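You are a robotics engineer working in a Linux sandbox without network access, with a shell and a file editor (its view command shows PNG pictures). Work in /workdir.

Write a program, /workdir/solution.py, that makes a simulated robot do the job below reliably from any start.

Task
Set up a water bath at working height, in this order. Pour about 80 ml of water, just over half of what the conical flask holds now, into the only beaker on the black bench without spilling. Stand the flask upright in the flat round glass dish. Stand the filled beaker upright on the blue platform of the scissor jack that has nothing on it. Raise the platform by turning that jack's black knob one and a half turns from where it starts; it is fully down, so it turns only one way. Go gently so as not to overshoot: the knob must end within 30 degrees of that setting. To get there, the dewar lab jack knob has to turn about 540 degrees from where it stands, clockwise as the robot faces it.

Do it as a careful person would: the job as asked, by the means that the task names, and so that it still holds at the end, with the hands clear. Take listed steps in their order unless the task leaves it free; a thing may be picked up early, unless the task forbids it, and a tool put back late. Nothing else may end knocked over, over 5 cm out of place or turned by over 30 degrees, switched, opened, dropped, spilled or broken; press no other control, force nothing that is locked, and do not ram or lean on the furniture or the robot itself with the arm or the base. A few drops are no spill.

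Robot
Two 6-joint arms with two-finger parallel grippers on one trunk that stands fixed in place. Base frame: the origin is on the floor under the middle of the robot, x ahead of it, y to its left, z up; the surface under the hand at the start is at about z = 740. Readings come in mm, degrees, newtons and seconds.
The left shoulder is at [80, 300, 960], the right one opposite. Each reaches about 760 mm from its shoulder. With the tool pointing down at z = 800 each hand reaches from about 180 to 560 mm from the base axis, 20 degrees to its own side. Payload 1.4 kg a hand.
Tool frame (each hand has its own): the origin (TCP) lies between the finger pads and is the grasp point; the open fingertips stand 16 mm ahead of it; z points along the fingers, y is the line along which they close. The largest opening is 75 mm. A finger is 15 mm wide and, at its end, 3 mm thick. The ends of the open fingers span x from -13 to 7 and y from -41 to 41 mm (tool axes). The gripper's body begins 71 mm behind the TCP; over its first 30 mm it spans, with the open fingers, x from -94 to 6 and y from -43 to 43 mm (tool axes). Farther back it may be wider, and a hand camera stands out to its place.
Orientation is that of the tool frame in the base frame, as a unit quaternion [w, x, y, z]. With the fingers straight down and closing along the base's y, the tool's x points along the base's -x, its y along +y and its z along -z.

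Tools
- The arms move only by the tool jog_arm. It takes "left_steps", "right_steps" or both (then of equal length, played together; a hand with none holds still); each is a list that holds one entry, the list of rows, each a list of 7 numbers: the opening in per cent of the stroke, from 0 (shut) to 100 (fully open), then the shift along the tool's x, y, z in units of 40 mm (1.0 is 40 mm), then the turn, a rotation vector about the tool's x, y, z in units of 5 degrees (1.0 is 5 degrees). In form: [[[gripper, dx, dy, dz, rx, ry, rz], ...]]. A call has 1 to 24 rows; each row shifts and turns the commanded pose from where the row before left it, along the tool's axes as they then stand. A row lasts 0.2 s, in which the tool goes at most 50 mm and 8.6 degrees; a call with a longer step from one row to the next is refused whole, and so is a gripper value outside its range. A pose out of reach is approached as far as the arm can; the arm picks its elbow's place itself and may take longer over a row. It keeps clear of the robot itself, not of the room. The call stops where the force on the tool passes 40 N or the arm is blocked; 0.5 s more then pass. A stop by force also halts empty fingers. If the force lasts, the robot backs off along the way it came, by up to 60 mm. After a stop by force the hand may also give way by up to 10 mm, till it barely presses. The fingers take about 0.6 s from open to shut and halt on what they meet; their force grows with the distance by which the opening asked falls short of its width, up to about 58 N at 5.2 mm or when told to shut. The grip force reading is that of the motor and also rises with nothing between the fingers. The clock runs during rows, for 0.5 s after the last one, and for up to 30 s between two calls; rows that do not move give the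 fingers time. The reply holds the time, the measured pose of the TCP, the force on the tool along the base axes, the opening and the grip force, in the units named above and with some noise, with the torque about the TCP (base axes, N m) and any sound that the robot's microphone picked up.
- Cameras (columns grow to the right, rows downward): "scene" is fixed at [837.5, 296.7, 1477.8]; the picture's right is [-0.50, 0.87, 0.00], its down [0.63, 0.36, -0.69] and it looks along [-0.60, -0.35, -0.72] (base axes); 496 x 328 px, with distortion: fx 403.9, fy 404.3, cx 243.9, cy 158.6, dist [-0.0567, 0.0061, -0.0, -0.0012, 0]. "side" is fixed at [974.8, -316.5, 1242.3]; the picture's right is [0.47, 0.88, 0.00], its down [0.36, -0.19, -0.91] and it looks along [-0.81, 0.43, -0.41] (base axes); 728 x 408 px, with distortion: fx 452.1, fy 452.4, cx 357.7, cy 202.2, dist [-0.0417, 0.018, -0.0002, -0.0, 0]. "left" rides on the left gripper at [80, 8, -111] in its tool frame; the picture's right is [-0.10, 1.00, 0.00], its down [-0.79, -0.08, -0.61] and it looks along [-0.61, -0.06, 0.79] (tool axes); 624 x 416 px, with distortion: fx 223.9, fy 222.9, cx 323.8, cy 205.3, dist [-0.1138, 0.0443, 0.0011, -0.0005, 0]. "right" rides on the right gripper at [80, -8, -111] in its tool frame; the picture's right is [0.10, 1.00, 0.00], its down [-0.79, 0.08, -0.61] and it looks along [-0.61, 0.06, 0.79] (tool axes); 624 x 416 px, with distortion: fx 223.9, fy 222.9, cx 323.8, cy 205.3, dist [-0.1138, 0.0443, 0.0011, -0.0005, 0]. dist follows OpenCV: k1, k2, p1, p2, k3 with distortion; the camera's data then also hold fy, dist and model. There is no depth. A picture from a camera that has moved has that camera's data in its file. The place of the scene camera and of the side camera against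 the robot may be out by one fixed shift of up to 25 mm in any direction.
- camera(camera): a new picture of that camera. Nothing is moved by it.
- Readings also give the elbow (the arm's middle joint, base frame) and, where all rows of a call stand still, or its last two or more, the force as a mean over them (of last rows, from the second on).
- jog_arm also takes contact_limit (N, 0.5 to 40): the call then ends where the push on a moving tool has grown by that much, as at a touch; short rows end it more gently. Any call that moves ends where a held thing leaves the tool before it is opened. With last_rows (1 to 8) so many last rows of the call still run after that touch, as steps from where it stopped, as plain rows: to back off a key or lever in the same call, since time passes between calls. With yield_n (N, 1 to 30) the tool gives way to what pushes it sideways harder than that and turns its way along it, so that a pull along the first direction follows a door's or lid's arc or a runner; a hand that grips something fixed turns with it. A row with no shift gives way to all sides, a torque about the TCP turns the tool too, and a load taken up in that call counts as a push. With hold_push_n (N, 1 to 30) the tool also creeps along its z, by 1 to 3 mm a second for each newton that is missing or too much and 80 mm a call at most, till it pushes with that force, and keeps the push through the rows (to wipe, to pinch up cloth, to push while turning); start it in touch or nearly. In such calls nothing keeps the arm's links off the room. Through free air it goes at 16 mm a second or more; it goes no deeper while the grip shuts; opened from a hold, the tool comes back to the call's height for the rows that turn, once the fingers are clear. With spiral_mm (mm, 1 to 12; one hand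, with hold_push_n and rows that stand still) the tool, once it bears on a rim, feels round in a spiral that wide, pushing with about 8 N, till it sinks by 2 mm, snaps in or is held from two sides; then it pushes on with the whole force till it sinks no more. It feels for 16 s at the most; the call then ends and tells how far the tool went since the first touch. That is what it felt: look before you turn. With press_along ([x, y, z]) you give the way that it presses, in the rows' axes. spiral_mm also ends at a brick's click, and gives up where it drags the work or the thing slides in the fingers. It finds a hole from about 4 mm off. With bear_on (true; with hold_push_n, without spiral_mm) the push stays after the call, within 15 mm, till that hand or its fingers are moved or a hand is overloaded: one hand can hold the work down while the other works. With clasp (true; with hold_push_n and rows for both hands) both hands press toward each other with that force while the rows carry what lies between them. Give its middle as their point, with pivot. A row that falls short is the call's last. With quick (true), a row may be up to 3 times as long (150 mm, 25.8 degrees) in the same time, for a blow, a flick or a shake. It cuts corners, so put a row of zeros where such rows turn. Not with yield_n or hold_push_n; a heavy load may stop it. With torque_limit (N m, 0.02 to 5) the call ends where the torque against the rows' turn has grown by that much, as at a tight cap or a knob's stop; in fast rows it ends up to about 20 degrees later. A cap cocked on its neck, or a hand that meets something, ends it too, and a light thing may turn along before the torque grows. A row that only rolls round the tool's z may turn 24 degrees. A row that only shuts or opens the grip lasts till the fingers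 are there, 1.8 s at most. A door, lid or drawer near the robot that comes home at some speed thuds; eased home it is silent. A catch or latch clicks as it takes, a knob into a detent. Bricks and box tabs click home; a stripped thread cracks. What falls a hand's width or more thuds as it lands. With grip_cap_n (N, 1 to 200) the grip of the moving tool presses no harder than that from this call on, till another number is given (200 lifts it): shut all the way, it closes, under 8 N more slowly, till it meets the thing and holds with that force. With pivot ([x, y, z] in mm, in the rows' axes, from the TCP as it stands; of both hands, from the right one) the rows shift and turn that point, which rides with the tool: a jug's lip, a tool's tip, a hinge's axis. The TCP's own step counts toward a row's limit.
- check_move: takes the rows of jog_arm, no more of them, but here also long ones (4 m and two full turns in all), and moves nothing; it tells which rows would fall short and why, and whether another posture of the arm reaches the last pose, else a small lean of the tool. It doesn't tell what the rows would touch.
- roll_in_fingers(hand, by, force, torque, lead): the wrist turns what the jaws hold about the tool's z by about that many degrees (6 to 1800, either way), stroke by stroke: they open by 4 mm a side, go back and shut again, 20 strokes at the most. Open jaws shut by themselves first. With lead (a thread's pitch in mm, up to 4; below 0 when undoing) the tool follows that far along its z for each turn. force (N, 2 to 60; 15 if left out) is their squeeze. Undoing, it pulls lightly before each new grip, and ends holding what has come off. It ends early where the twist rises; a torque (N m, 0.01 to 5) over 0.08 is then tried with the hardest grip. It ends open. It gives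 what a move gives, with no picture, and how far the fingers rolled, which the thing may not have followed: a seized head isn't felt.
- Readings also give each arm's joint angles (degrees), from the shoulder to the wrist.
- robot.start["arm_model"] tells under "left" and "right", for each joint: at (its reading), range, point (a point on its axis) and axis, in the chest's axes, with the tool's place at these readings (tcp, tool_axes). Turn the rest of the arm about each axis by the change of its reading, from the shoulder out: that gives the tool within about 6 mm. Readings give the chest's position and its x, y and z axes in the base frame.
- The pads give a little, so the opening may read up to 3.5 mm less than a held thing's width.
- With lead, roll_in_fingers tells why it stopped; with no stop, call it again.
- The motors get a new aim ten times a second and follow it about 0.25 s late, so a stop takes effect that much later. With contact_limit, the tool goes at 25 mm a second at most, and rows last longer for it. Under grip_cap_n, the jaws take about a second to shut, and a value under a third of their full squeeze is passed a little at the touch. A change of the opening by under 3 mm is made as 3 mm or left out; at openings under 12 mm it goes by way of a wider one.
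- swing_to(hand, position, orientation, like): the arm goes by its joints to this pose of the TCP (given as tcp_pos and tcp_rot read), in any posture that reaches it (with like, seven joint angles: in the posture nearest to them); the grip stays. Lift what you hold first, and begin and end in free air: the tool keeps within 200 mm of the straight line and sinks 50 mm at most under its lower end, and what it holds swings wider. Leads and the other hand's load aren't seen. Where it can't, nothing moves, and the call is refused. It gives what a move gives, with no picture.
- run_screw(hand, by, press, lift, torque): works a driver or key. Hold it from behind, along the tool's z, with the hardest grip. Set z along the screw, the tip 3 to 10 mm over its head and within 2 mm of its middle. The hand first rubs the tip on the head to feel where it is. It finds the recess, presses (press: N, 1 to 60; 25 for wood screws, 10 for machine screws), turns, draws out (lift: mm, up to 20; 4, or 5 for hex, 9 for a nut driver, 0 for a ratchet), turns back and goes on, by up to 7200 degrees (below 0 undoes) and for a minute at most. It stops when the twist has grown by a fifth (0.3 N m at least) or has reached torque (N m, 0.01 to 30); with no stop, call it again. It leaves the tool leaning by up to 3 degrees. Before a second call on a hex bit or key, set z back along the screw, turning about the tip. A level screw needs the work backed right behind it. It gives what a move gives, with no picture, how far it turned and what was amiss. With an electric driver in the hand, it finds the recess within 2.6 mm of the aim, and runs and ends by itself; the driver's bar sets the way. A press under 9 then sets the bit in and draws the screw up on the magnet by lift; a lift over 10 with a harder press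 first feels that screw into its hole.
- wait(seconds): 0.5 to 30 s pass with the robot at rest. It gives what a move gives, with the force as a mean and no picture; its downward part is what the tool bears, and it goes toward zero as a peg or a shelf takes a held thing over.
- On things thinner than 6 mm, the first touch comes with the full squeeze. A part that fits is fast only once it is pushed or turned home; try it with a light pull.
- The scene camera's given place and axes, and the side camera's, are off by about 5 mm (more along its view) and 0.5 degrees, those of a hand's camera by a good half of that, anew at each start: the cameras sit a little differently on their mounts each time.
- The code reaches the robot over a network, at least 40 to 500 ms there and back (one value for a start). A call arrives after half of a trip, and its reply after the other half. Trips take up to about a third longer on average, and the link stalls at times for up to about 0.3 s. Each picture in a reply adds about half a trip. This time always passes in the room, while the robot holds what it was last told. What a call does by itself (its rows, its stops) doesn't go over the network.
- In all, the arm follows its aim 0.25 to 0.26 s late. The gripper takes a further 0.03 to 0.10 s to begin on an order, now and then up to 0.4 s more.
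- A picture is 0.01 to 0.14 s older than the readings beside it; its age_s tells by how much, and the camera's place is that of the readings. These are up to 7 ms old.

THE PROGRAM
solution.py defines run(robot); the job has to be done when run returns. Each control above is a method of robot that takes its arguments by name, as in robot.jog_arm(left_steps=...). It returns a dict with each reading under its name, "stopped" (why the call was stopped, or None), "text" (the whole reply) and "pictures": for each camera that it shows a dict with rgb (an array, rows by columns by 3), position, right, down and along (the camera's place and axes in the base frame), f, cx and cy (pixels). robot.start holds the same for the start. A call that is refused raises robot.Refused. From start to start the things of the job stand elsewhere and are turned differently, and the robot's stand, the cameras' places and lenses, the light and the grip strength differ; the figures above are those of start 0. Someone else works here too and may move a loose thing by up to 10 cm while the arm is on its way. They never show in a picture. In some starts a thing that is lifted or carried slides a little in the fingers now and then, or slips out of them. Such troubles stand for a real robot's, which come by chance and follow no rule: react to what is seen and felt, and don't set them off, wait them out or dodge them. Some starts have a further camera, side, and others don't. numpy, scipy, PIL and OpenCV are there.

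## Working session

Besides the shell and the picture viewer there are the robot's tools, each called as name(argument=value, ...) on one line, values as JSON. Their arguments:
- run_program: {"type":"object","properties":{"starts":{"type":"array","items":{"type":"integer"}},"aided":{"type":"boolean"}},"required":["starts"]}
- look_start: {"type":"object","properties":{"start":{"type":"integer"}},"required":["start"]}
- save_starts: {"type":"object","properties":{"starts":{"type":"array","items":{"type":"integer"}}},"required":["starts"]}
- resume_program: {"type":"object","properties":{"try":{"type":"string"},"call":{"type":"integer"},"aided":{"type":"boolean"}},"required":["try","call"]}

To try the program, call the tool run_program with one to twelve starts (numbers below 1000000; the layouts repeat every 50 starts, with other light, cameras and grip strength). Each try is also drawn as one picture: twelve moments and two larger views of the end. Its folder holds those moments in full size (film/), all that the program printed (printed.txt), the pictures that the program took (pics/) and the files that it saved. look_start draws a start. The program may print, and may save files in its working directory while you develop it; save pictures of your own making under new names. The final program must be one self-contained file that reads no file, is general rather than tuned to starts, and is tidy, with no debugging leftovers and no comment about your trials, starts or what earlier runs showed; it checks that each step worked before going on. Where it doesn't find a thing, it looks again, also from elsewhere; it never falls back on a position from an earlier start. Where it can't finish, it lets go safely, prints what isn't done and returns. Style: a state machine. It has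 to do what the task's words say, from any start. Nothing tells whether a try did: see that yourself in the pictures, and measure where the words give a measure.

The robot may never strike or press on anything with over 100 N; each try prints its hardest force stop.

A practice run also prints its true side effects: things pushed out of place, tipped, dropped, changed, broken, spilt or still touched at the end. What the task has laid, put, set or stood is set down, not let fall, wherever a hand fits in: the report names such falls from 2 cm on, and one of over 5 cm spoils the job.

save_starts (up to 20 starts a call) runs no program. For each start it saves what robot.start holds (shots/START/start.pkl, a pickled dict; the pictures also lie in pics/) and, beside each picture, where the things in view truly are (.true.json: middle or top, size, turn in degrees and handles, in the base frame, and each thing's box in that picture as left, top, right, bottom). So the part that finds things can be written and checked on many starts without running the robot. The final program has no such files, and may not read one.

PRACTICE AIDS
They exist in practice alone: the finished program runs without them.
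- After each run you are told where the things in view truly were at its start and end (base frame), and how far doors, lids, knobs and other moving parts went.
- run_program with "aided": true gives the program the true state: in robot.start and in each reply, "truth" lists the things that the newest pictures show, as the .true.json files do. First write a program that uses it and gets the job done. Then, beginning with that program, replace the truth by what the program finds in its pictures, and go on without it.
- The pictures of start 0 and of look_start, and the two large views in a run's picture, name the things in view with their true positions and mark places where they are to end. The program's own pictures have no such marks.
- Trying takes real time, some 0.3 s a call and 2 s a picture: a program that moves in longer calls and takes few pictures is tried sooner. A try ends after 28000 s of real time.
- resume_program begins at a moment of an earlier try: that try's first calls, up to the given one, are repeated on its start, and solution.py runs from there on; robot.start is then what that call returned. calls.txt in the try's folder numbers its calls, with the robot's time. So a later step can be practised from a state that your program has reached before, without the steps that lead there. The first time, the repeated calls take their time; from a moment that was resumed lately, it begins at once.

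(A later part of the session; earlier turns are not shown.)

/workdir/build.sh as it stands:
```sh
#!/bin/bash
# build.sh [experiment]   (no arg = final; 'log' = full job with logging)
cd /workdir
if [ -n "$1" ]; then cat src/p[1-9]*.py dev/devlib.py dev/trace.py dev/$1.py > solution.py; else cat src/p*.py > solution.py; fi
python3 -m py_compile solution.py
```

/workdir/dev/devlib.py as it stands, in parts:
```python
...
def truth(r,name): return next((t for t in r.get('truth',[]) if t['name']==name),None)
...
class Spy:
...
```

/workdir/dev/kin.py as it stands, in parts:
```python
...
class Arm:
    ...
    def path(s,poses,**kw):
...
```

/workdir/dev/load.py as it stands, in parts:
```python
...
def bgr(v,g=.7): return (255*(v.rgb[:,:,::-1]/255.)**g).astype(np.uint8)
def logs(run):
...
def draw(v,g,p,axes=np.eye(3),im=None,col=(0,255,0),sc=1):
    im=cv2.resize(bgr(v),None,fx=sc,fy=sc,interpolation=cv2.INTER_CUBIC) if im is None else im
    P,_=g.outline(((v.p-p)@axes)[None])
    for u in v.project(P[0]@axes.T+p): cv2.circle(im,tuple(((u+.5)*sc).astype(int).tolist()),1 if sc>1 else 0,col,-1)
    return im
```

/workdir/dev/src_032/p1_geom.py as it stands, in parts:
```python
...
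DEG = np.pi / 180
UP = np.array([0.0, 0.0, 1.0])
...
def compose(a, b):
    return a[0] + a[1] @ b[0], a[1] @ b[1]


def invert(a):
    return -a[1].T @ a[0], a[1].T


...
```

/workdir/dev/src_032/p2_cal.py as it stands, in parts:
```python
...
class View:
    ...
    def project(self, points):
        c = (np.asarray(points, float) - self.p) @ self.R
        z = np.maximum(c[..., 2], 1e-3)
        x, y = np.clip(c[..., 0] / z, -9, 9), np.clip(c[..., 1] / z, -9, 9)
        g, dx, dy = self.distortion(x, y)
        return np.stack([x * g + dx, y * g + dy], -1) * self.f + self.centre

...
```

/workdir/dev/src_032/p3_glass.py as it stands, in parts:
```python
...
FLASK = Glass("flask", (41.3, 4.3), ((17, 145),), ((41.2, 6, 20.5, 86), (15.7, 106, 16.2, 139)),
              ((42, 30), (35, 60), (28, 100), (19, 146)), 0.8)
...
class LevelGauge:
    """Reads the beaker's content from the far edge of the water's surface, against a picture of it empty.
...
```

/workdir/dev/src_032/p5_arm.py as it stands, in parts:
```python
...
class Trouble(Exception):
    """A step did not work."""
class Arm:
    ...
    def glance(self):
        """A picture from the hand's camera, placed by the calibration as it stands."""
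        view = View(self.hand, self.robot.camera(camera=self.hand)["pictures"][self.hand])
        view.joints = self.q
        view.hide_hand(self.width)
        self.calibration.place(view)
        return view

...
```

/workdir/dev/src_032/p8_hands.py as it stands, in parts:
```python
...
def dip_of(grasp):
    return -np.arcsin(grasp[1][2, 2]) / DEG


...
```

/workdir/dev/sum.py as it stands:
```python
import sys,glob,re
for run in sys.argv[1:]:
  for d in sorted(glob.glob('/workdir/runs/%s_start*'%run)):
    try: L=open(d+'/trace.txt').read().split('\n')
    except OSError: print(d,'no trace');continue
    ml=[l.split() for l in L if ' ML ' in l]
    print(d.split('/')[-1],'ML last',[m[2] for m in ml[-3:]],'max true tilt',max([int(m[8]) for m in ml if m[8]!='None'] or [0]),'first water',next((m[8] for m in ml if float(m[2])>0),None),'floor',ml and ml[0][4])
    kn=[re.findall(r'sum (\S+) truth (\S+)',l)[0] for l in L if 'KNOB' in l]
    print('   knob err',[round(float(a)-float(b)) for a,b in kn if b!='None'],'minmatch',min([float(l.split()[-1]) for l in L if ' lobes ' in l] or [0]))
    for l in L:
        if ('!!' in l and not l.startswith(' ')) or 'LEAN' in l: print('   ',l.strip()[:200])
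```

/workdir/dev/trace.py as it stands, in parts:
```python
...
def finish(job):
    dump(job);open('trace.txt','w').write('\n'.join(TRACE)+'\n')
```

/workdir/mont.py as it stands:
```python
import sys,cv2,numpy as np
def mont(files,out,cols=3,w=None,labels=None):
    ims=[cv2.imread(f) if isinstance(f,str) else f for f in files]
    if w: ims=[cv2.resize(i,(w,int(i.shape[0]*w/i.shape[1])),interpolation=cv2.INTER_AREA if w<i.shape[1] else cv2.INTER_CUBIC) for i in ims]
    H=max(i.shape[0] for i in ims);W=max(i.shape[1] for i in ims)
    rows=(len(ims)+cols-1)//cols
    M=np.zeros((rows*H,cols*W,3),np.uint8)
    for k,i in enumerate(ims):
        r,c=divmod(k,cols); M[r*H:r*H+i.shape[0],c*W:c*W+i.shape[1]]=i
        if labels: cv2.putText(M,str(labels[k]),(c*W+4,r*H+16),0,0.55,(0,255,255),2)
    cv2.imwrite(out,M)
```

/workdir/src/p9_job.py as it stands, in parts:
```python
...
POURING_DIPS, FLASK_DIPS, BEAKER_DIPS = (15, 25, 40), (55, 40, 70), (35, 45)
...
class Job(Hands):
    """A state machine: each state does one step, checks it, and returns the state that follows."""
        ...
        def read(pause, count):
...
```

```bash
cd /workdir; cat > dev/sunk.py <<'EOF'
exec(open('/workdir/dev/load.py').read())
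for run in sys.argv[1:]:
  for d in sorted(glob.glob('runs/%s_start*'%run)):
    if not os.path.exists(d+'/log.pkl'): continue
    D=pickle.load(open(d+'/log.pkl','rb'));Q=[r for r in D['q'] if 'pour' in r['tag'] and r['grasp'] is not None]
    F=[r for r in Q if 'fill' in r['tag']]
    if not F: continue
    def gap(r):
        t=[t for t in r['truth'] or [] if t['name']=='conical flask']
        R=compose(r['pose'],r['grasp'])[1];return round(np.arccos(R[2,2])/DEG-t[0]['tilt']) if t else None
    r=F[0];R=compose(r['pose'],r['grasp'])[1];down=-R[2];spin=np.arctan2(down[1],down[0])/DEG
    g=[gap(r) for r in F]
    print(d[5:],r['hand'][0],'gf',r['gf'],'w',r['width'],'dip %.0f h %.1f spin %.0f'%(dip_of(r['grasp']),invert(r['grasp'])[0][2],spin),'gap',g[:1],g[len(g)//3],max(x for x in g if x is not None) if any(x is not None for x in g) else None)
EOF
python3 dev/sunk.py 018 020 021 022 028 032 033 034 035
```

```text
018_start1 r gf 56.4 w 35.2 dip 14 h 119.8 spin -30 gap [2] 2 3
018_start3 r gf 49.7 w 34.6 dip 15 h 113.6 spin -40 gap [1] 1 3
020_start2 r gf 57.9 w 35.2 dip 15 h 116.1 spin 30 gap [0] 0 0
020_start4 r gf 55.9 w 34.8 dip 15 h 116.3 spin -30 gap [2] 1 5
020_start6 r gf 58.8 w 35.9 dip 15 h 114.8 spin 30 gap [4] 10 11
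021_start19 r gf 55.0 w 35.3 dip 16 h 113.8 spin -40 gap [2] 1 2
021_start6 r gf 59.0 w 36.1 dip 15 h 117.2 spin -40 gap [5] 5 6
022_start27 r gf 46.8 w 35.4 dip 15 h 118.2 spin -40 gap [7] 7 10
022_start4 r gf 58.8 w 35.2 dip 15 h 115.1 spin -29 gap [1] 1 2
022_start6 r gf 58.3 w 36.3 dip 15 h 119.8 spin 40 gap [3] 4 5
032_start108 r gf 57.2 w 35.0 dip 15 h 115.0 spin 39 gap [0] 0 0
032_start115 r gf 59.5 w 35.1 dip 15 h 117.1 spin 30 gap [0] 0 0
032_start127 r gf 47.8 w 35.1 dip 15 h 118.1 spin 30 gap [3] 6 8
032_start137 r gf 58.3 w 35.0 dip 16 h 113.0 spin -29 gap [3] 4 4
033_start110 r gf 51.5 w 35.1 dip 15 h 116.3 spin 40 gap [2] 2 3
033_start111 r gf 55.6 w 35.2 dip 15 h 118.2 spin 39 gap [0] -1 0
033_start112 r gf 49.7 w 35.2 dip 16 h 113.0 spin -40 gap [3] 3 3
033_start127 r gf 48.3 w 35.4 dip 15 h 117.8 spin 30 gap [6] 7 9
034_start113 r gf 51.7 w 35.8 dip 15 h 113.6 spin -40 gap [1] 2 3
034_start114 r gf 51.8 w 34.9 dip 15 h 115.4 spin -40 gap [1] 1 2
034_start116 r gf 50.5 w 35.0 dip 15 h 118.6 spin -39 gap [5] 5 8
034_start117 r gf 58.0 w 35.0 dip 15 h 116.4 spin -29 gap [4] 4 6
035_start118 r gf 52.6 w 36.0 dip 15 h 114.1 spin 39 gap [4] 4 5
035_start119 r gf 54.0 w 35.6 dip 14 h 118.9 spin -30 gap [11] 10 33
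035_start120 r gf 52.3 w 35.8 dip 15 h 114.9 spin -40 gap [2] 2 2
035_start121 r gf 52.7 w 35.7 dip 15 h 115.8 spin -30 gap [6] 8 9
035_start122 r gf 59.6 w 35.4 dip 15 h 115.5 spin 39 gap [1] 1 2
035_start123 r gf 53.9 w 35.5 dip 15 h 112.4 spin -39 gap [5] 5 5
```

```bash
cd /workdir; cat > dev/pv.py <<'EOF'
exec(open('/workdir/dev/load.py').read())
ims=[]
for run,t in [('035_start119',195),('035_start119',234),('035_start121',200),('034_start116',200),('033_start127',300),('033_start110',150)]:
    D=logs(run);L=[l for l in D['views'] if 'fill' in l['tag']];l=min(L,key=lambda l:abs(l['t']-t))
    r=[r for r in D['q'] if r['grasp'] is not None and r['t']<=l['t']][-1]
    p,R=compose(r['pose'],r['grasp']);im=draw(l['v'],FLASK,p,R);cv2.putText(im,'%s %.0f'%(run,l['t']),(5,15),0,.5,(0,255,255));ims.append(im)
cv2.imwrite('v/s.png',np.vstack([np.hstack(ims[i:i+2]) for i in (0,2,4)]))
EOF
python3 dev/pv.py; grep -n "phi\|spin" dev/src_013/*.py | head
```

```text
dev/src_013/p8_job.py:30:    az, spin = way
dev/src_013/p8_job.py:34:    return lip - tip @ (145 * UP + 16 * heading(az)), tip @ rot_z(az + spin)
dev/src_013/p8_job.py:322:        ways = [(bearing + side * a, -side * spin) for spin in (40, 45) for a in range(70, 141, 10) for side in (1, -1)]
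```

View /workdir/v/s.png

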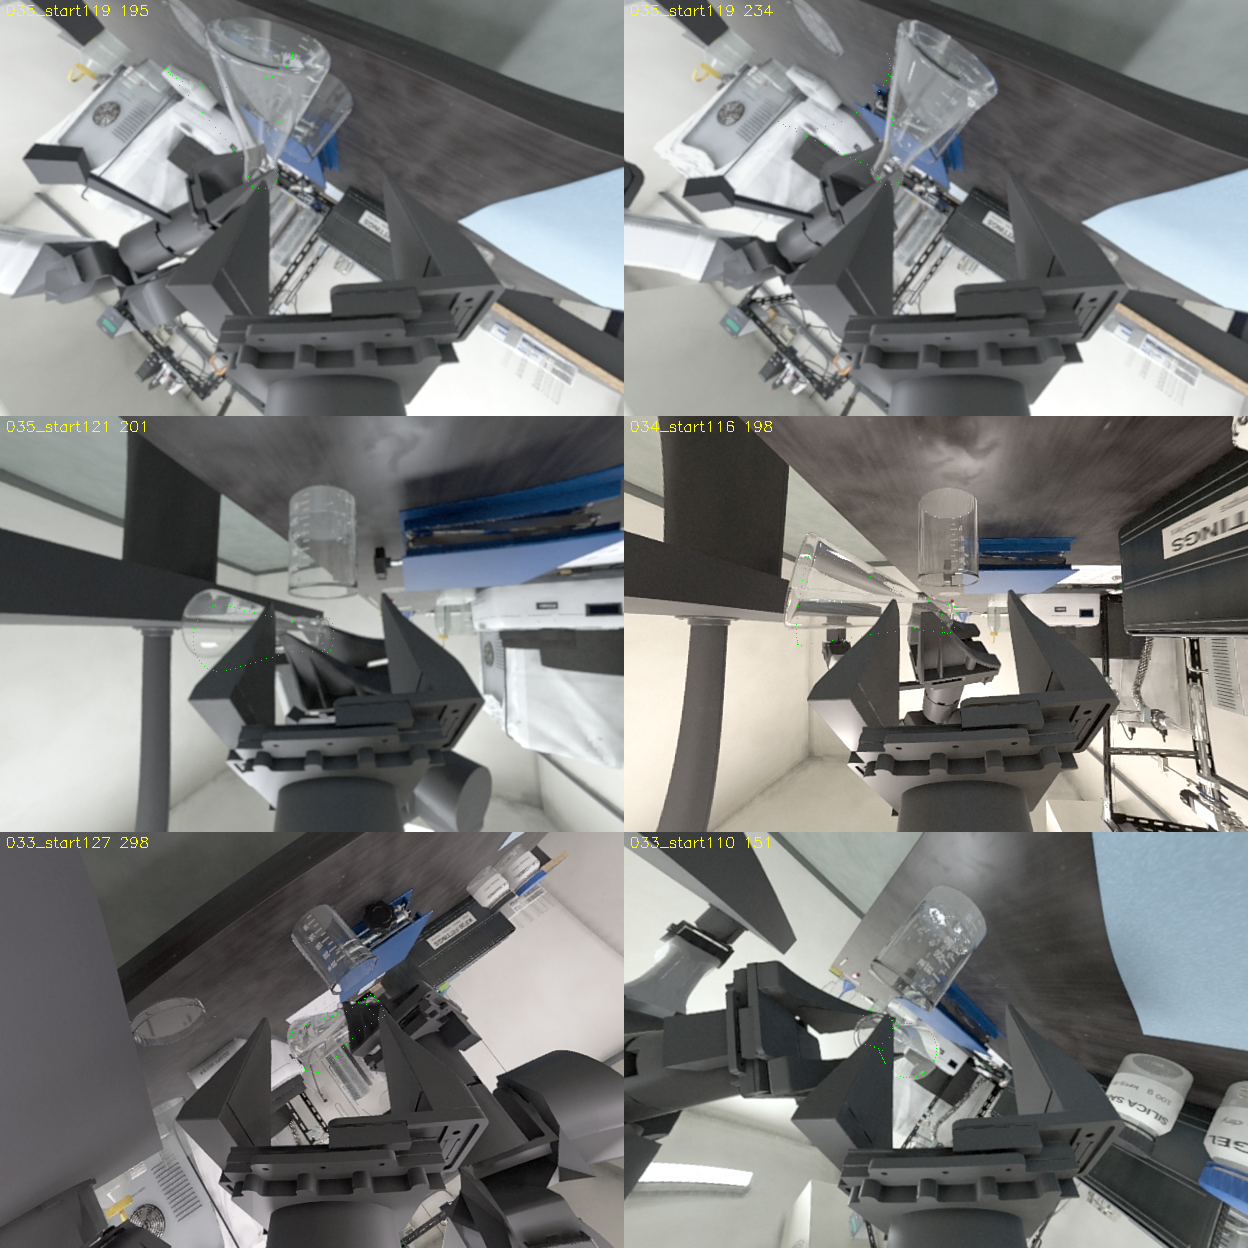

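```bash
cd /workdir; cp -r src dev/src_035; cat dev/e7.py; cat dev/dry_extra.py; for sp in "(60, 50)" "(75, 65)"; do sed -i "s/for spin in ([0-9, ]*) for a in range(50, 141, 10)/for spin in $sp for a in range(50, 141, 10)/" src/p9_job.py; echo $sp; OMP_NUM_THREADS=1 timeout 280 python3 dev/dry.py 'range(0,50,2)' 2>&1 | cut -c1-200; done
```

```text
def run(robot):
    job=JOB[0]=Job(Spy(robot))
    try:
        del job.open_steps[1:]
        job.run();print('gauge',job.poured)
        h=job.helper;arm=job.arms[h];job.take(h,BEAKER,35,.17)
        o=job.jack.origin;az=azimuth(o-arm_root(h))
        p=holding(at_height(o-40*heading(az),BENCH+170.),az,arm.grasp);job.carry(h,p)
        arm.move((p[0],tool_axes(az,10)))
        c=arm.command
        for s in (1,-1):
            r=arm._send([(c[0],c[1]@rot_z(s*a)) for a in range(3,112,3)]);job.robot.wait(seconds=15);arm.glance();t=tv('lab beaker','tilt');print(r,t)
            if t>100: break
            arm._send([(c[0],c[1]@rot_z(s*a)) for a in range(70,0,-5)])
    finally: finish(job)
LevelGauge.__init__=lambda s,v,p,d:None
LevelGauge.millilitres=lambda s,v:W['ml']
def fit_in_hand(thing,view,tool,grasp,*a): return 1.,grasp
Glass.fit_lean=lambda s,v,p:(1.1,p,np.zeros(3))
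def touch_down(s,hand,place,az):
    a=s.arms[hand];a.move(holding(place,az,a.grasp),3);return place[2]
Hands.touch_down=touch_down
def lobe_phase(view,jack,h):
    W['kv']=(view.name,int(np.arccos(unit(jack.to_base([KNOB_FACE,0,h])-view.p)@jack.R[:,0])/DEG));return W['job'].turned%(360/7),1.
if os.environ.get('LEAN'):
    def fit_lean(s,v,p):
        W['nl']=W.get('nl',0)+1
        return 1.1,p,(12*heading(np.random.uniform(0,360)) if W['nl']<3 else np.zeros(3))
    Glass.fit_lean=fit_lean
    _cf=Job.check_flask
    def check_flask(s):
        try: return _cf(s)
        except Trouble: return s.recover
    Job.check_flask=check_flask
Glass.hide_in=lambda *a:None
(60, 50)
ok 25 of 25 moved ['0', '20', '26', '32', '46'] knob views [28, 28, 28, 28, 28, 28, 28, 28, 28, 28, 28, 28, 28, 28, 28, 28, 28, 28, 28, 28, 28, 28, 28, 28, 28] cpu max 10 t max 905
(75, 65)
ok 25 of 25 moved ['0', '20', '26', '32'] knob views [28, 28, 28, 28, 28, 28, 28, 28, 28, 28, 28, 28, 28, 28, 28, 28, 28, 28, 28, 28, 28, 28, 28, 28, 28] cpu max 12 t max 906
```

```bash
cd /workdir; cat > dev/e9.py <<'EOF'
_read=LevelGauge.millilitres
def own(s,v):
    j=JOB[0];j.arms[j.pourer].glance();return _read(s,v)
LevelGauge.millilitres=own
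def run(robot):
    job=JOB[0]=Job(Spy(robot))
    try:
        del job.open_steps[1:]
        job.run();print('gauge',job.poured)
    finally: finish(job)
EOF
./build.sh e9
```

```text
(no output)
```

run_program(starts=[119,127,121,116], aided=true)

```text
start 119: the program ran to its end; ended at 336 s after 195 calls; force stops 0; side effects: none; picture: runs/036_start119/film.png
truly, at the start (base frame, mm): conical flask middle [456.0, -299.0, 812.0], turned 32.0 degrees; lab beaker middle [644.0, 164.0, 787.0], turned -80.0 degrees; petri dish middle [340.0, -161.0, 747.0], turned 81.0 degrees; dewar lab jack top top [587.0, -163.0, 796.0], turned -135.0 degrees; dewar lab jack knob middle [518.0, -94.0, 768.0], turned to -0.0 degrees (shut 0.0, open 5040.0); soapy water tray middle [338.0, -479.0, 761.0], turned -135.0 degrees; dewar lab jack platform middle [587.0, -163.0, 793.0], slid to -0.0 (shut 0.0, open 126.0); dewar lab jack upper inner arm middle [565.0, -140.0, 779.0], turned to -0.0 degrees (shut -2.0, open 62.0); dewar lab jack lower inner arm middle [556.0, -132.0, 764.0], turned to -0.0 degrees (shut -2.0, open 62.0); dewar lab jack upper outer arm middle [609.0, -185.0, 779.0], turned to -0.0 degrees (shut -2.0, open 62.0); ultrasonic cleaner start key middle [538.0, -528.0, 815.0], slid to -0.0 (shut 0.0, open 2.0); dewar lab jack lower outer arm middle [618.0, -193.0, 764.0], turned to -0.0 degrees (shut -2.0, open 62.0); dewar lab jack middle [587.0, -163.0, 748.0], turned -135.0 degrees; foam pad middle [480.0, -599.0, 882.0]; slit foam collar middle [480.0, -602.0, 907.0]; ultrasonic cleaner lid middle [471.0, -606.0, 867.0], turned to -0.0 degrees (shut 0.0, open 100.0)
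truly, at the end (base frame, mm): conical flask middle [463.0, -300.0, 812.0], turned 36.0 degrees; lab beaker middle [636.0, 124.0, 787.0], turned -83.0 degrees; petri dish middle [340.0, -161.0, 747.0], turned 81.0 degrees; dewar lab jack top top [587.0, -163.0, 796.0], turned -135.0 degrees; dewar lab jack knob middle [518.0, -94.0, 768.0], turned to -0.0 degrees (shut 0.0, open 5040.0); slit foam collar middle [480.0, -602.0, 907.0]; foam pad middle [480.0, -599.0, 882.0]; ultrasonic cleaner lid middle [471.0, -606.0, 867.0], turned to -0.0 degrees (shut 0.0, open 100.0); ultrasonic cleaner start key middle [538.0, -528.0, 815.0], slid to -0.0 (shut 0.0, open 2.0); soapy water tray middle [338.0, -479.0, 761.0], turned -135.0 degrees; dewar lab jack platform middle [587.0, -163.0, 793.0], slid to -0.0 (shut 0.0, open 126.0); dewar lab jack upper outer arm middle [609.0, -185.0, 779.0], turned to -0.0 degrees (shut -2.0, open 62.0); dewar lab jack upper inner arm middle [565.0, -140.0, 779.0], turned to -0.0 degrees (shut -2.0, open 62.0); ultrasonic cleaner middle [479.0, -612.0, 802.0], turned -136.0 degrees; dewar lab jack lower outer arm middle [618.0, -193.0, 764.0], turned to -0.0 degrees (shut -2.0, open 62.0); dewar lab jack lower inner arm middle [556.0, -132.0, 764.0], turned to -0.0 degrees (shut -2.0, open 62.0)
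truly, parts that move: dewar lab jack knob turns from 0 (shut) to 5040 (open) degrees: -0 at the start, -0 to -0 on the way, -0 at the end; dewar lab jack platform slides from 0 (shut) to 126 (open) mm: -0 at the start, -0 to -0 on the way, -0 at the end; dewar lab jack upper inner arm turns from -2 (shut) to 62 (open) degrees: -0 at the start, -0 to -0 on the way, -0 at the end; dewar lab jack lower inner arm turns from -2 (shut) to 62 (open) degrees: -0 at the start, -0 to -0 on the way, -0 at the end; dewar lab jack upper outer arm turns from -2 (shut) to 62 (open) degrees: -0 at the start, -0 to -0 on the way, -0 at the end; ultrasonic cleaner start key slides from 0 (shut) to 2 (open) mm: -0 at the start, -0 to -0 on the way, -0 at the end; dewar lab jack lower outer arm turns from -2 (shut) to 62 (open) degrees: -0 at the start, -0 to -0 on the way, -0 at the end; ultrasonic cleaner lid turns from 0 (shut) to 100 (open) degrees: -0 at the start, -0 to -0 on the way, -0 at the end
gauge 77.51189507747186

start 127: the program ran to its end; ended at 239 s after 163 calls; force stops 0; side effects: none; picture: runs/036_start127/film.png
truly, at the start (base frame, mm): conical flask middle [442.0, -248.0, 812.0], turned -51.0 degrees; lab beaker middle [621.0, 216.0, 787.0], turned -76.0 degrees; petri dish middle [225.0, -190.0, 747.0], turned 148.0 degrees; dewar lab jack top top [587.0, -92.0, 796.0], turned -135.0 degrees; dewar lab jack knob middle [518.0, -23.0, 768.0], turned to -0.0 degrees (shut 0.0, open 5040.0); soapy water tray middle [338.0, -409.0, 761.0], turned -135.0 degrees; ultrasonic cleaner start key middle [538.0, -457.0, 815.0], slid to -0.0 (shut 0.0, open 2.0); foam pad middle [480.0, -528.0, 882.0]; slit foam collar middle [480.0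, -532.0, 907.0]; ultrasonic cleaner lid middle [471.0, -536.0, 867.0], turned to -0.0 degrees (shut 0.0, open 100.0); ultrasonic cleaner middle [479.0, -541.0, 802.0], turned -136.0 degrees; spare lead plug middle [584.0, -453.0, 748.0], turned -135.0 degrees; dewar lab jack platform middle [587.0, -92.0, 793.0], slid to -0.0 (shut 0.0, open 126.0); dewar lab jack upper outer arm middle [609.0, -114.0, 779.0], turned to -0.0 degrees (shut -2.0, open 62.0); dewar lab jack upper inner arm middle [565.0, -70.0, 779.0], turned to -0.0 degrees (shut -2.0, open 62.0); dewar lab jack lower outer arm middle [618.0, -123.0, 764.0], turned to -0.0 degrees (shut -2.0, open 62.0)
truly, at the end (base frame, mm): conical flask middle [447.0, -249.0, 812.0], turned -47.0 degrees; lab beaker middle [579.0, 178.0, 787.0], turned -74.0 degrees; petri dish middle [225.0, -190.0, 747.0], turned 148.0 degrees; dewar lab jack top top [587.0, -92.0, 796.0], turned -135.0 degrees; dewar lab jack knob middle [518.0, -23.0, 768.0], turned to -0.0 degrees (shut 0.0, open 5040.0); slit foam collar middle [480.0, -532.0, 907.0]; foam pad middle [480.0, -528.0, 882.0]; ultrasonic cleaner lid middle [471.0, -536.0, 867.0], turned to -0.0 degrees (shut 0.0, open 100.0); ultrasonic cleaner start key middle [538.0, -457.0, 815.0], slid to -0.0 (shut 0.0, open 2.0); soapy water tray middle [338.0, -409.0, 761.0], turned -135.0 degrees; ultrasonic cleaner middle [479.0, -541.0, 802.0], turned -136.0 degrees; spare lead plug middle [584.0, -453.0, 748.0], turned -135.0 degrees; lower rod holder bolt middle [627.0, -699.0, 1075.0], turned to 0.0 degrees (shut 0.0, open 360.0); lower rod holder middle [601.0, -725.0, 1078.0], slid to 0.0 (shut 0.0, open 170.0); method sheet middle [664.0, -375.0, 740.0],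 its own corners [[639.0, -219.0, 740.0], [509.0, -346.0, 740.0], [688.0, -530.0, 740.0], [818.0, -404.0, 740.0]], 100% lying open; dewar lab jack platform middle [587.0, -92.0, 793.0], slid to -0.0 (shut 0.0, open 126.0)
truly, parts that move: dewar lab jack knob turns from 0 (shut) to 5040 (open) degrees: -0 at the start, -0 to -0 on the way, -0 at the end; ultrasonic cleaner start key slides from 0 (shut) to 2 (open) mm: -0 at the start, -0 to -0 on the way, -0 at the end; ultrasonic cleaner lid turns from 0 (shut) to 100 (open) degrees: -0 at the start, -0 to -0 on the way, -0 at the end; dewar lab jack platform slides from 0 (shut) to 126 (open) mm: -0 at the start, -0 to -0 on the way, -0 at the end; dewar lab jack upper outer arm turns from -2 (shut) to 62 (open) degrees: -0 at the start, -0 to -0 on the way, -0 at the end; dewar lab jack upper inner arm turns from -2 (shut) to 62 (open) degrees: -0 at the start, -0 to -0 on the way, -0 at the end; dewar lab jack lower outer arm turns from -2 (shut) to 62 (open) degrees: -0 at the start, -0 to -0 on the way, -0 at the end; dewar lab jack lower inner arm turns from -2 (shut) to 62 (open) degrees: -0 at the start, -0 to -0 on the way, -0 at the end
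gauge 76.64097490806208

start 121: the program ran to its end; ended at 234 s after 169 calls; force stops 0; side effects: none; picture: runs/036_start121/film.png
truly, at the start (base frame, mm): conical flask middle [569.0, -228.0, 812.0], turned 105.0 degrees; lab beaker middle [365.0, 89.0, 787.0], turned -160.0 degrees; petri dish middle [408.0, -410.0, 747.0], turned 68.0 degrees; dewar lab jack top top [530.0, -50.0, 796.0], turned -90.0 degrees; dewar lab jack knob middle [433.0, -50.0, 768.0], turned to -0.0 degrees (shut 0.0, open 5040.0); wiping cloth middle [407.0, 428.0, 741.0], its own corners [[284.0, 554.0, 741.0], [280.0, 315.0, 741.0], [521.0, 308.0, 741.0], [526.0, 547.0, 741.0]], 100% lying open; lid middle [590.0, 310.0, 829.0], turned -90.0 degrees; lid middle [590.0, 390.0, 829.0], turned -90.0 degrees; silica sand jar middle [590.0, 310.0, 786.0], turned -90.0 degrees; silica gel jar middle [590.0, 390.0, 786.0], turned -90.0 degrees; soapy water tray middle [578.0, -450.0, 761.0], turned -90.0 degrees; dewar lab jack thrust collar middle [440.0, -50.0, 768.0], slid to -0.0 (shut -2.0, open 70.0); dewar lab jack upper inner arm middle [498.0, -50.0, 779.0], turned to -0.0 degrees (shut -2.0, open 62.0); dewar lab jack lower inner arm middle [486.0, -50.0, 764.0], turned to -0.0 degrees (shut -2.0, open 62.0); dewar lab jack platform middle [530.0, -50.0, 793.0], slid to -0.0 (shut 0.0, open 126.0); front organiser lid middle [697.0, 227.0, 896.0], turned to -0.0 degrees (shut 0.0, open 100.0)
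truly, at the end (base frame, mm): conical flask middle [563.0, -229.0, 812.0], turned 106.0 degrees; lab beaker middle [365.0, 89.0, 787.0], turned -160.0 degrees; petri dish middle [408.0, -410.0, 747.0], turned 68.0 degrees; dewar lab jack top top [530.0, -50.0, 796.0], turned -90.0 degrees; dewar lab jack knob middle [433.0, -50.0, 768.0], turned to -0.0 degrees (shut 0.0, open 5040.0); lid middle [590.0, 310.0, 829.0], turned -90.0 degrees; lid middle [590.0, 390.0, 829.0], turned -90.0 degrees; wiping cloth middle [407.0, 428.0, 741.0], its own corners [[284.0, 554.0, 741.0], [280.0, 315.0, 741.0], [521.0, 308.0, 741.0], [526.0, 547.0, 741.0]], 100% lying open; silica sand jar middle [590.0, 310.0, 786.0], turned -90.0 degrees; silica gel jar middle [590.0, 390.0, 786.0], turned -90.0 degrees; front organiser lid middle [697.0, 227.0, 896.0], turned to -0.0 degrees (shut 0.0, open 100.0); soapy water tray middle [578.0, -450.0, 761.0], turned -90.0 degrees; second organiser lid middle [754.0, 227.0, 896.0], turned to -0.0 degrees (shut 0.0, open 100.0); slit foam collar middle [765.0, -436.0, 907.0]; foam pad middle [762.0, -434.0, 882.0]; ultrasonic cleaner lid middle [762.0, -446.0, 867.0], turned to -0.0 degrees (shut 0.0, open 100.0)
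truly, parts that move: dewar lab jack knob turns from 0 (shut) to 5040 (open) degrees: -0 at the start, -0 to -0 on the way, -0 at the end; dewar lab jack thrust collar slides from -2 (shut) to 70 (open) mm: -0 at the start, -0 to -0 on the way, -0 at the end; dewar lab jack upper inner arm turns from -2 (shut) to 62 (open) degrees: -0 at the start, -0 to -0 on the way, -0 at the end; dewar lab jack lower inner arm turns from -2 (shut) to 62 (open) degrees: -0 at the start, -0 to -0 on the way, -0 at the end; dewar lab jack platform slides from 0 (shut) to 126 (open) mm: -0 at the start, -0 to -0 on the way, -0 at the end; front organiser lid turns from 0 (shut) to 100 (open) degrees: -0 at the start, -0 to -0 on the way, -0 at the end; dewar lab jack upper outer arm turns from -2 (shut) to 62 (open) degrees: -0 at the start, -0 to -0 on the way, -0 at the end; dewar lab jack lower outer arm turns from -2 (shut) to 62 (open) degrees: -0 at the start, -0 to -0 on the way, -0 at the end
gauge 80.12465558570128

start 116: the program ran to its end; ended at 246 s after 173 calls; force stops 0; side effects: none; picture: runs/036_start116/film.png
truly, at the start (base frame, mm): conical flask middle [645.0, -257.0, 812.0], turned 83.0 degrees; lab beaker middle [485.0, 166.0, 787.0], turned 25.0 degrees; petri dish middle [432.0, -437.0, 747.0], turned -78.0 degrees; dewar lab jack top top [580.0, -50.0, 796.0], turned -90.0 degrees; dewar lab jack knob middle [483.0, -50.0, 768.0], turned to -0.0 degrees (shut 0.0, open 5040.0); wiping cloth middle [457.0, 428.0, 741.0], its own corners [[334.0, 554.0, 741.0], [330.0, 315.0, 741.0], [571.0, 308.0, 741.0], [576.0, 547.0, 741.0]], 100% lying open; lid middle [640.0, 310.0, 829.0], turned -90.0 degrees; lid middle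 [640.0, 390.0, 829.0], turned -90.0 degrees; silica sand jar middle [640.0, 310.0, 786.0], turned -90.0 degrees; silica gel jar middle [640.0, 390.0, 786.0], turned -90.0 degrees; dewar lab jack thrust collar middle [490.0, -50.0, 768.0], slid to -0.0 (shut -2.0, open 70.0); soapy water tray middle [628.0, -450.0, 761.0], turned -90.0 degrees; dewar lab jack lower inner arm middle [536.0, -50.0, 764.0], turned to -0.0 degrees (shut -2.0, open 62.0); dewar lab jack upper inner arm middle [548.0, -50.0, 779.0], turned to -0.0 degrees (shut -2.0, open 62.0); dewar lab jack platform middle [580.0, -50.0, 793.0], slid to -0.0 (shut 0.0, open 126.0); lab thermometer middle [360.0, -600.0, 745.0], turned -90.0 degrees
truly, at the end (base frame, mm): conical flask middle [626.0, -251.0, 812.0], turned 80.0 degrees; lab beaker middle [485.0, 166.0, 787.0], turned 25.0 degrees; petri dish middle [432.0, -437.0, 747.0], turned -78.0 degrees; dewar lab jack top top [580.0, -50.0, 796.0], turned -90.0 degrees; dewar lab jack knob middle [483.0, -50.0, 768.0], turned to -0.0 degrees (shut 0.0, open 5040.0); lid middle [640.0, 390.0, 829.0], turned -90.0 degrees; lid middle [640.0, 310.0, 829.0], turned -90.0 degrees; wiping cloth middle [457.0, 428.0, 741.0], its own corners [[334.0, 554.0, 741.0], [330.0, 315.0, 741.0], [571.0, 308.0, 741.0], [576.0, 547.0, 741.0]], 100% lying open; silica gel jar middle [640.0, 390.0, 786.0], turned -90.0 degrees; silica sand jar middle [640.0, 310.0, 786.0], turned -90.0 degrees; front organiser lid middle [747.0, 227.0, 896.0], turned to -0.0 degrees (shut 0.0, open 100.0); soapy water tray middle [628.0, -450.0, 761.0], turned -90.0 degrees; lab thermometer middle [360.0, -600.0, 745.0], turned -90.0 degrees
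truly, parts that move: dewar lab jack knob turns from 0 (shut) to 5040 (open) degrees: -0 at the start, -0 to -0 on the way, -0 at the end; dewar lab jack thrust collar slides from -2 (shut) to 70 (open) mm: -0 at the start, -0 to -0 on the way, -0 at the end; dewar lab jack lower inner arm turns from -2 (shut) to 62 (open) degrees: -0 at the start, -0 to -0 on the way, -0 at the end; dewar lab jack upper inner arm turns from -2 (shut) to 62 (open) degrees: -0 at the start, -0 to -0 on the way, -0 at the end; dewar lab jack platform slides from 0 (shut) to 126 (open) mm: -0 at the start, -0 to -0 on the way, -0 at the end; front organiser lid turns from 0 (shut) to 100 (open) degrees: -0 at the start, -0 to -0 on the way, -0 at the end; dewar lab jack upper outer arm turns from -2 (shut) to 62 (open) degrees: -0 at the start, -0 to -0 on the way, -0 at the end; dewar lab jack lower outer arm turns from -2 (shut) to 62 (open) degrees: -0 at the start, -0 to -0 on the way, -0 at the end
gauge 80.12465558570128
```

```bash
cd /workdir; python3 dev/sunk.py 036; python3 dev/sum.py 036 | grep ML; for s in 116 119; do grep ML runs/036_start$s/trace.txt | awk '{printf "%s@%s/%s ",$3,$7,$9}'; echo; done; grep "FIT flask\|let_go" runs/036_start116/trace.txt | cut -c1-160; cat > dev/pv.py <<'EOF'
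exec(open('/workdir/dev/load.py').read())
ims=[]
for run in sys.argv[1:]:
    D=logs(run);L=[l for l in D['views'] if 'fill' in l['tag']]
    own=[l for l in L if l['grasp'] is not None];oth=[l for l in L if l['grasp'] is None]
    l=own[len(own)*3//5];o=min(oth,key=lambda x:abs(x['t']-l['t']))
    p,R=compose(l['pose'],l['grasp']);im=draw(l['v'],FLASK,p,R);cv2.putText(im,'%s %.0f'%(run,l['t']),(5,15),0,.5,(0,255,255))
    u=o['v'].project((p+R@[0,0,145]-50*UP)[None])[0];x,y=np.clip(u.astype(int)-[104,69],0,[624-208,416-139])
    ims.append(np.hstack([im,cv2.resize(bgr(o['v'])[y:y+139,x:x+208],(624,416),interpolation=cv2.INTER_CUBIC)]))
cv2.imwrite('v/s.png',np.vstack(ims))
EOF
python3 dev/pv.py 036_start116 036_start119 036_start121
```

```text
036_start116 r gf 48.2 w 34.7 dip 15 h 115.4 spin -74 gap [2] 2 2
036_start119 r gf 53.8 w 35.3 dip 15 h 115.8 spin 74 gap [1] 0 2
036_start121 r gf 53.4 w 35.4 dip 15 h 112.0 spin -74 gap [1] 0 1
036_start127 r gf 49.6 w 35.1 dip 15 h 117.3 spin 74 gap [0] -1 0
036_start116 ML last ['80.1', '80.1', '80.1'] max true tilt 90 first water 83 floor 2.75
036_start119 ML last ['77.5', '77.5', '78.4'] max true tilt 89 first water 83 floor 5.25
036_start121 ML last ['80.1', '80.1', '80.1'] max true tilt 90 first water 83 floor 4.00
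036_start127 ML last ['76.6', '76.6', '76.6'] max true tilt 89 first water 83 floor 3.75
0.0@71.6/70 0.0@73.7/72 0.0@75.1/73 0.0@76.8/75 0.0@78.5/76 0.0@80.2/78 0.0@82.1/80 0.0@83.8/82 21.8@85.4/83 38.3@87.5/85 48.8@88.6/87 69.7@89.4/88 67.1@89.4/88 64.4@89.5/88 64.4@89.5/88 74.0@90.4/88 73.2@90.4/88 75.8@90.8/89 75.8@90.8/89 86.2@91.3/90 86.2@91.3/90 80.1@85.0/83 80.1@85.0/83 80.1@85.0/83 
0.0@72.1/72 0.0@73.7/73 0.0@75.7/75 0.0@77.3/77 0.0@79.1/77 0.0@80.9/79 0.0@82.5/81 18.3@84.4/83 33.1@86.1/84 43.5@87.3/85 54.9@88.6/87 63.6@89.5/88 63.6@89.5/88 69.7@90.0/88 71.4@90.0/88 81.9@90.6/89 81.9@90.6/89 77.5@83.9/82 77.5@83.9/82 78.4@83.9/82 
    99 FIT flask foot shift [-0. -1. -6.] ddip 0.0 m 0.43 true tilt 1
    99 FIT flask foot shift [ -6.7   0.  -13.3] ddip -3.0 m 0.13 true tilt 1
  113 FIT flask foot shift [ 6.  -1.   0.2] ddip 3.0 m 0.52 true tilt 53
  113 FIT flask foot shift [ -6.7  -1.  -13.3] ddip -3.0 m 0.13 true tilt 53
    226 FIT flask foot shift [-6.   0.   0.1] ddip -3.0 m 0.41 true tilt 4
    226 FIT flask foot shift [ -6.7   1.  -11.8] ddip -3.0 m 0.09 true tilt 4
    239 let_go ['right'] -> None [('conical', [626.0, -251.0, 812.0], 0), ('lab bea', [485.0, 166.0, 787.0], 0), ('petri d', [432.0, -437.0, 747.0], 0)]
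```

View /workdir/v/s.png

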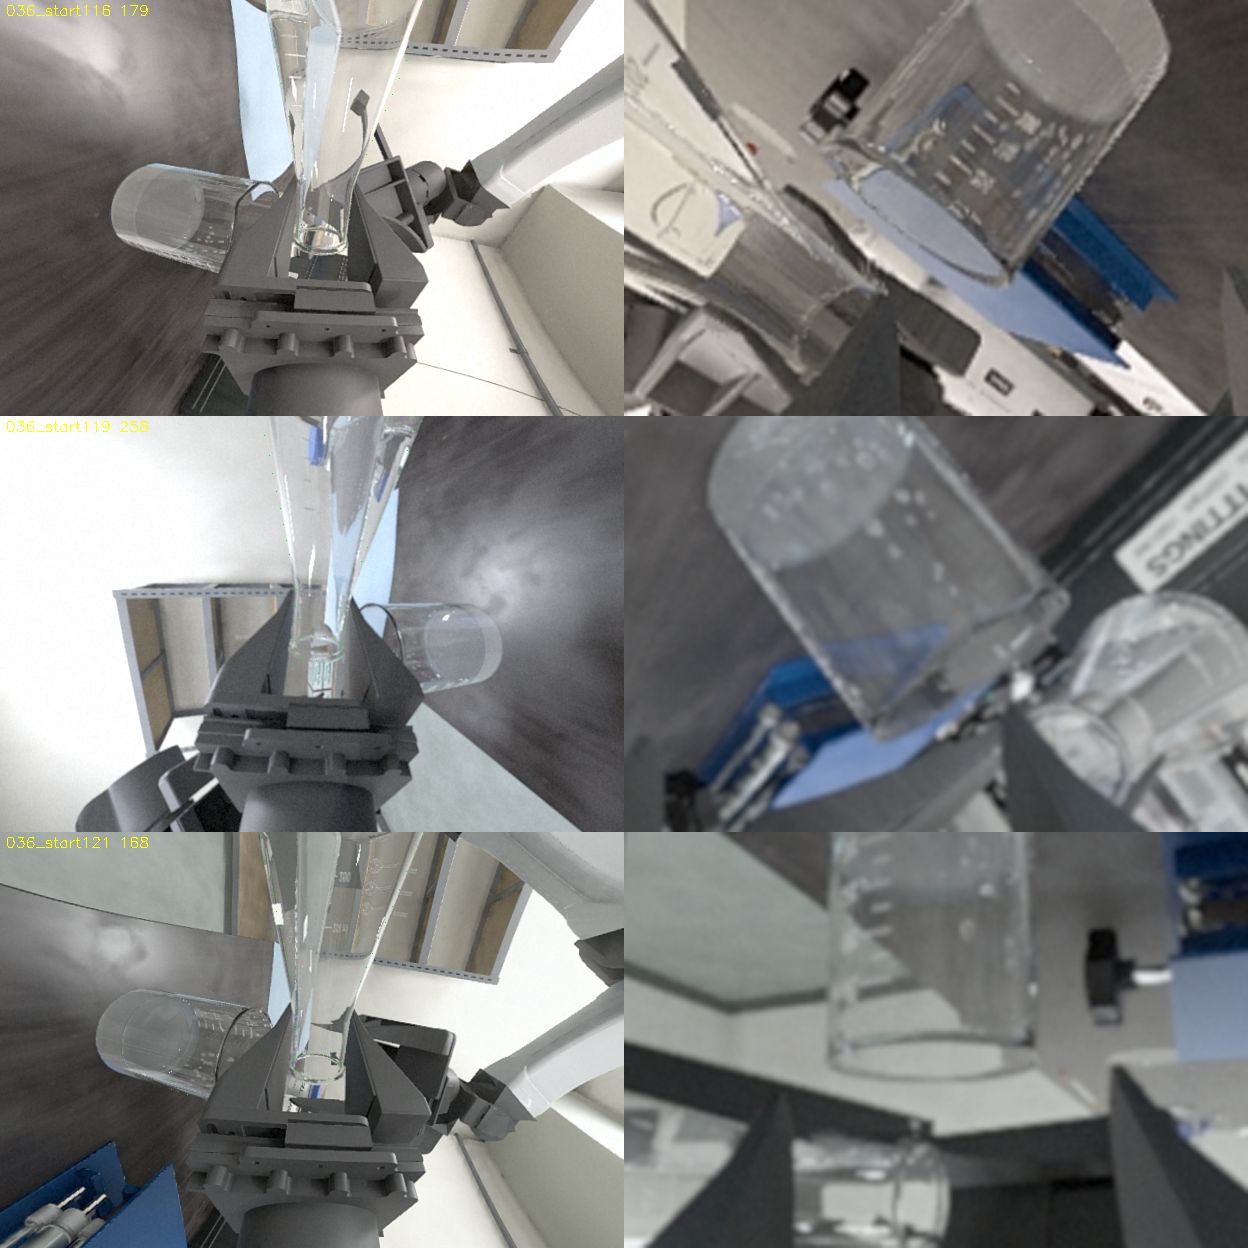

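```bash
cd /workdir; sed -i "s/for spin in ([0-9, ]*) for a in range(50, 141, 10)/for spin in (60, 70) for a in range(50, 141, 10)/" src/p9_job.py
cat > dev/e10.py <<'EOF'
_read=LevelGauge.millilitres
BROKE=[]
def own(s,v):
    j=JOB[0];j.arms[j.pourer].glance();r=_read(s,v)
    if MODE[0]==1 and r>25 and not BROKE:
        BROKE.append(1);j.poured=r;raise Trouble('injected')
    return r
LevelGauge.millilitres=own
MODE=[0]
def run(robot):
    global POURING_DIPS
    J=truth(robot.start,'dewar lab jack top');MODE[0]=int(J['top'][0]>560)
    if MODE[0]==0: POURING_DIPS=(38,)
    job=JOB[0]=Job(Spy(robot))
    try:
        del job.open_steps[1:]
        job.run();print('mode',MODE,'gauge',job.poured)
    finally: finish(job)
EOF
./build.sh e10
```

```text
(no output)
```

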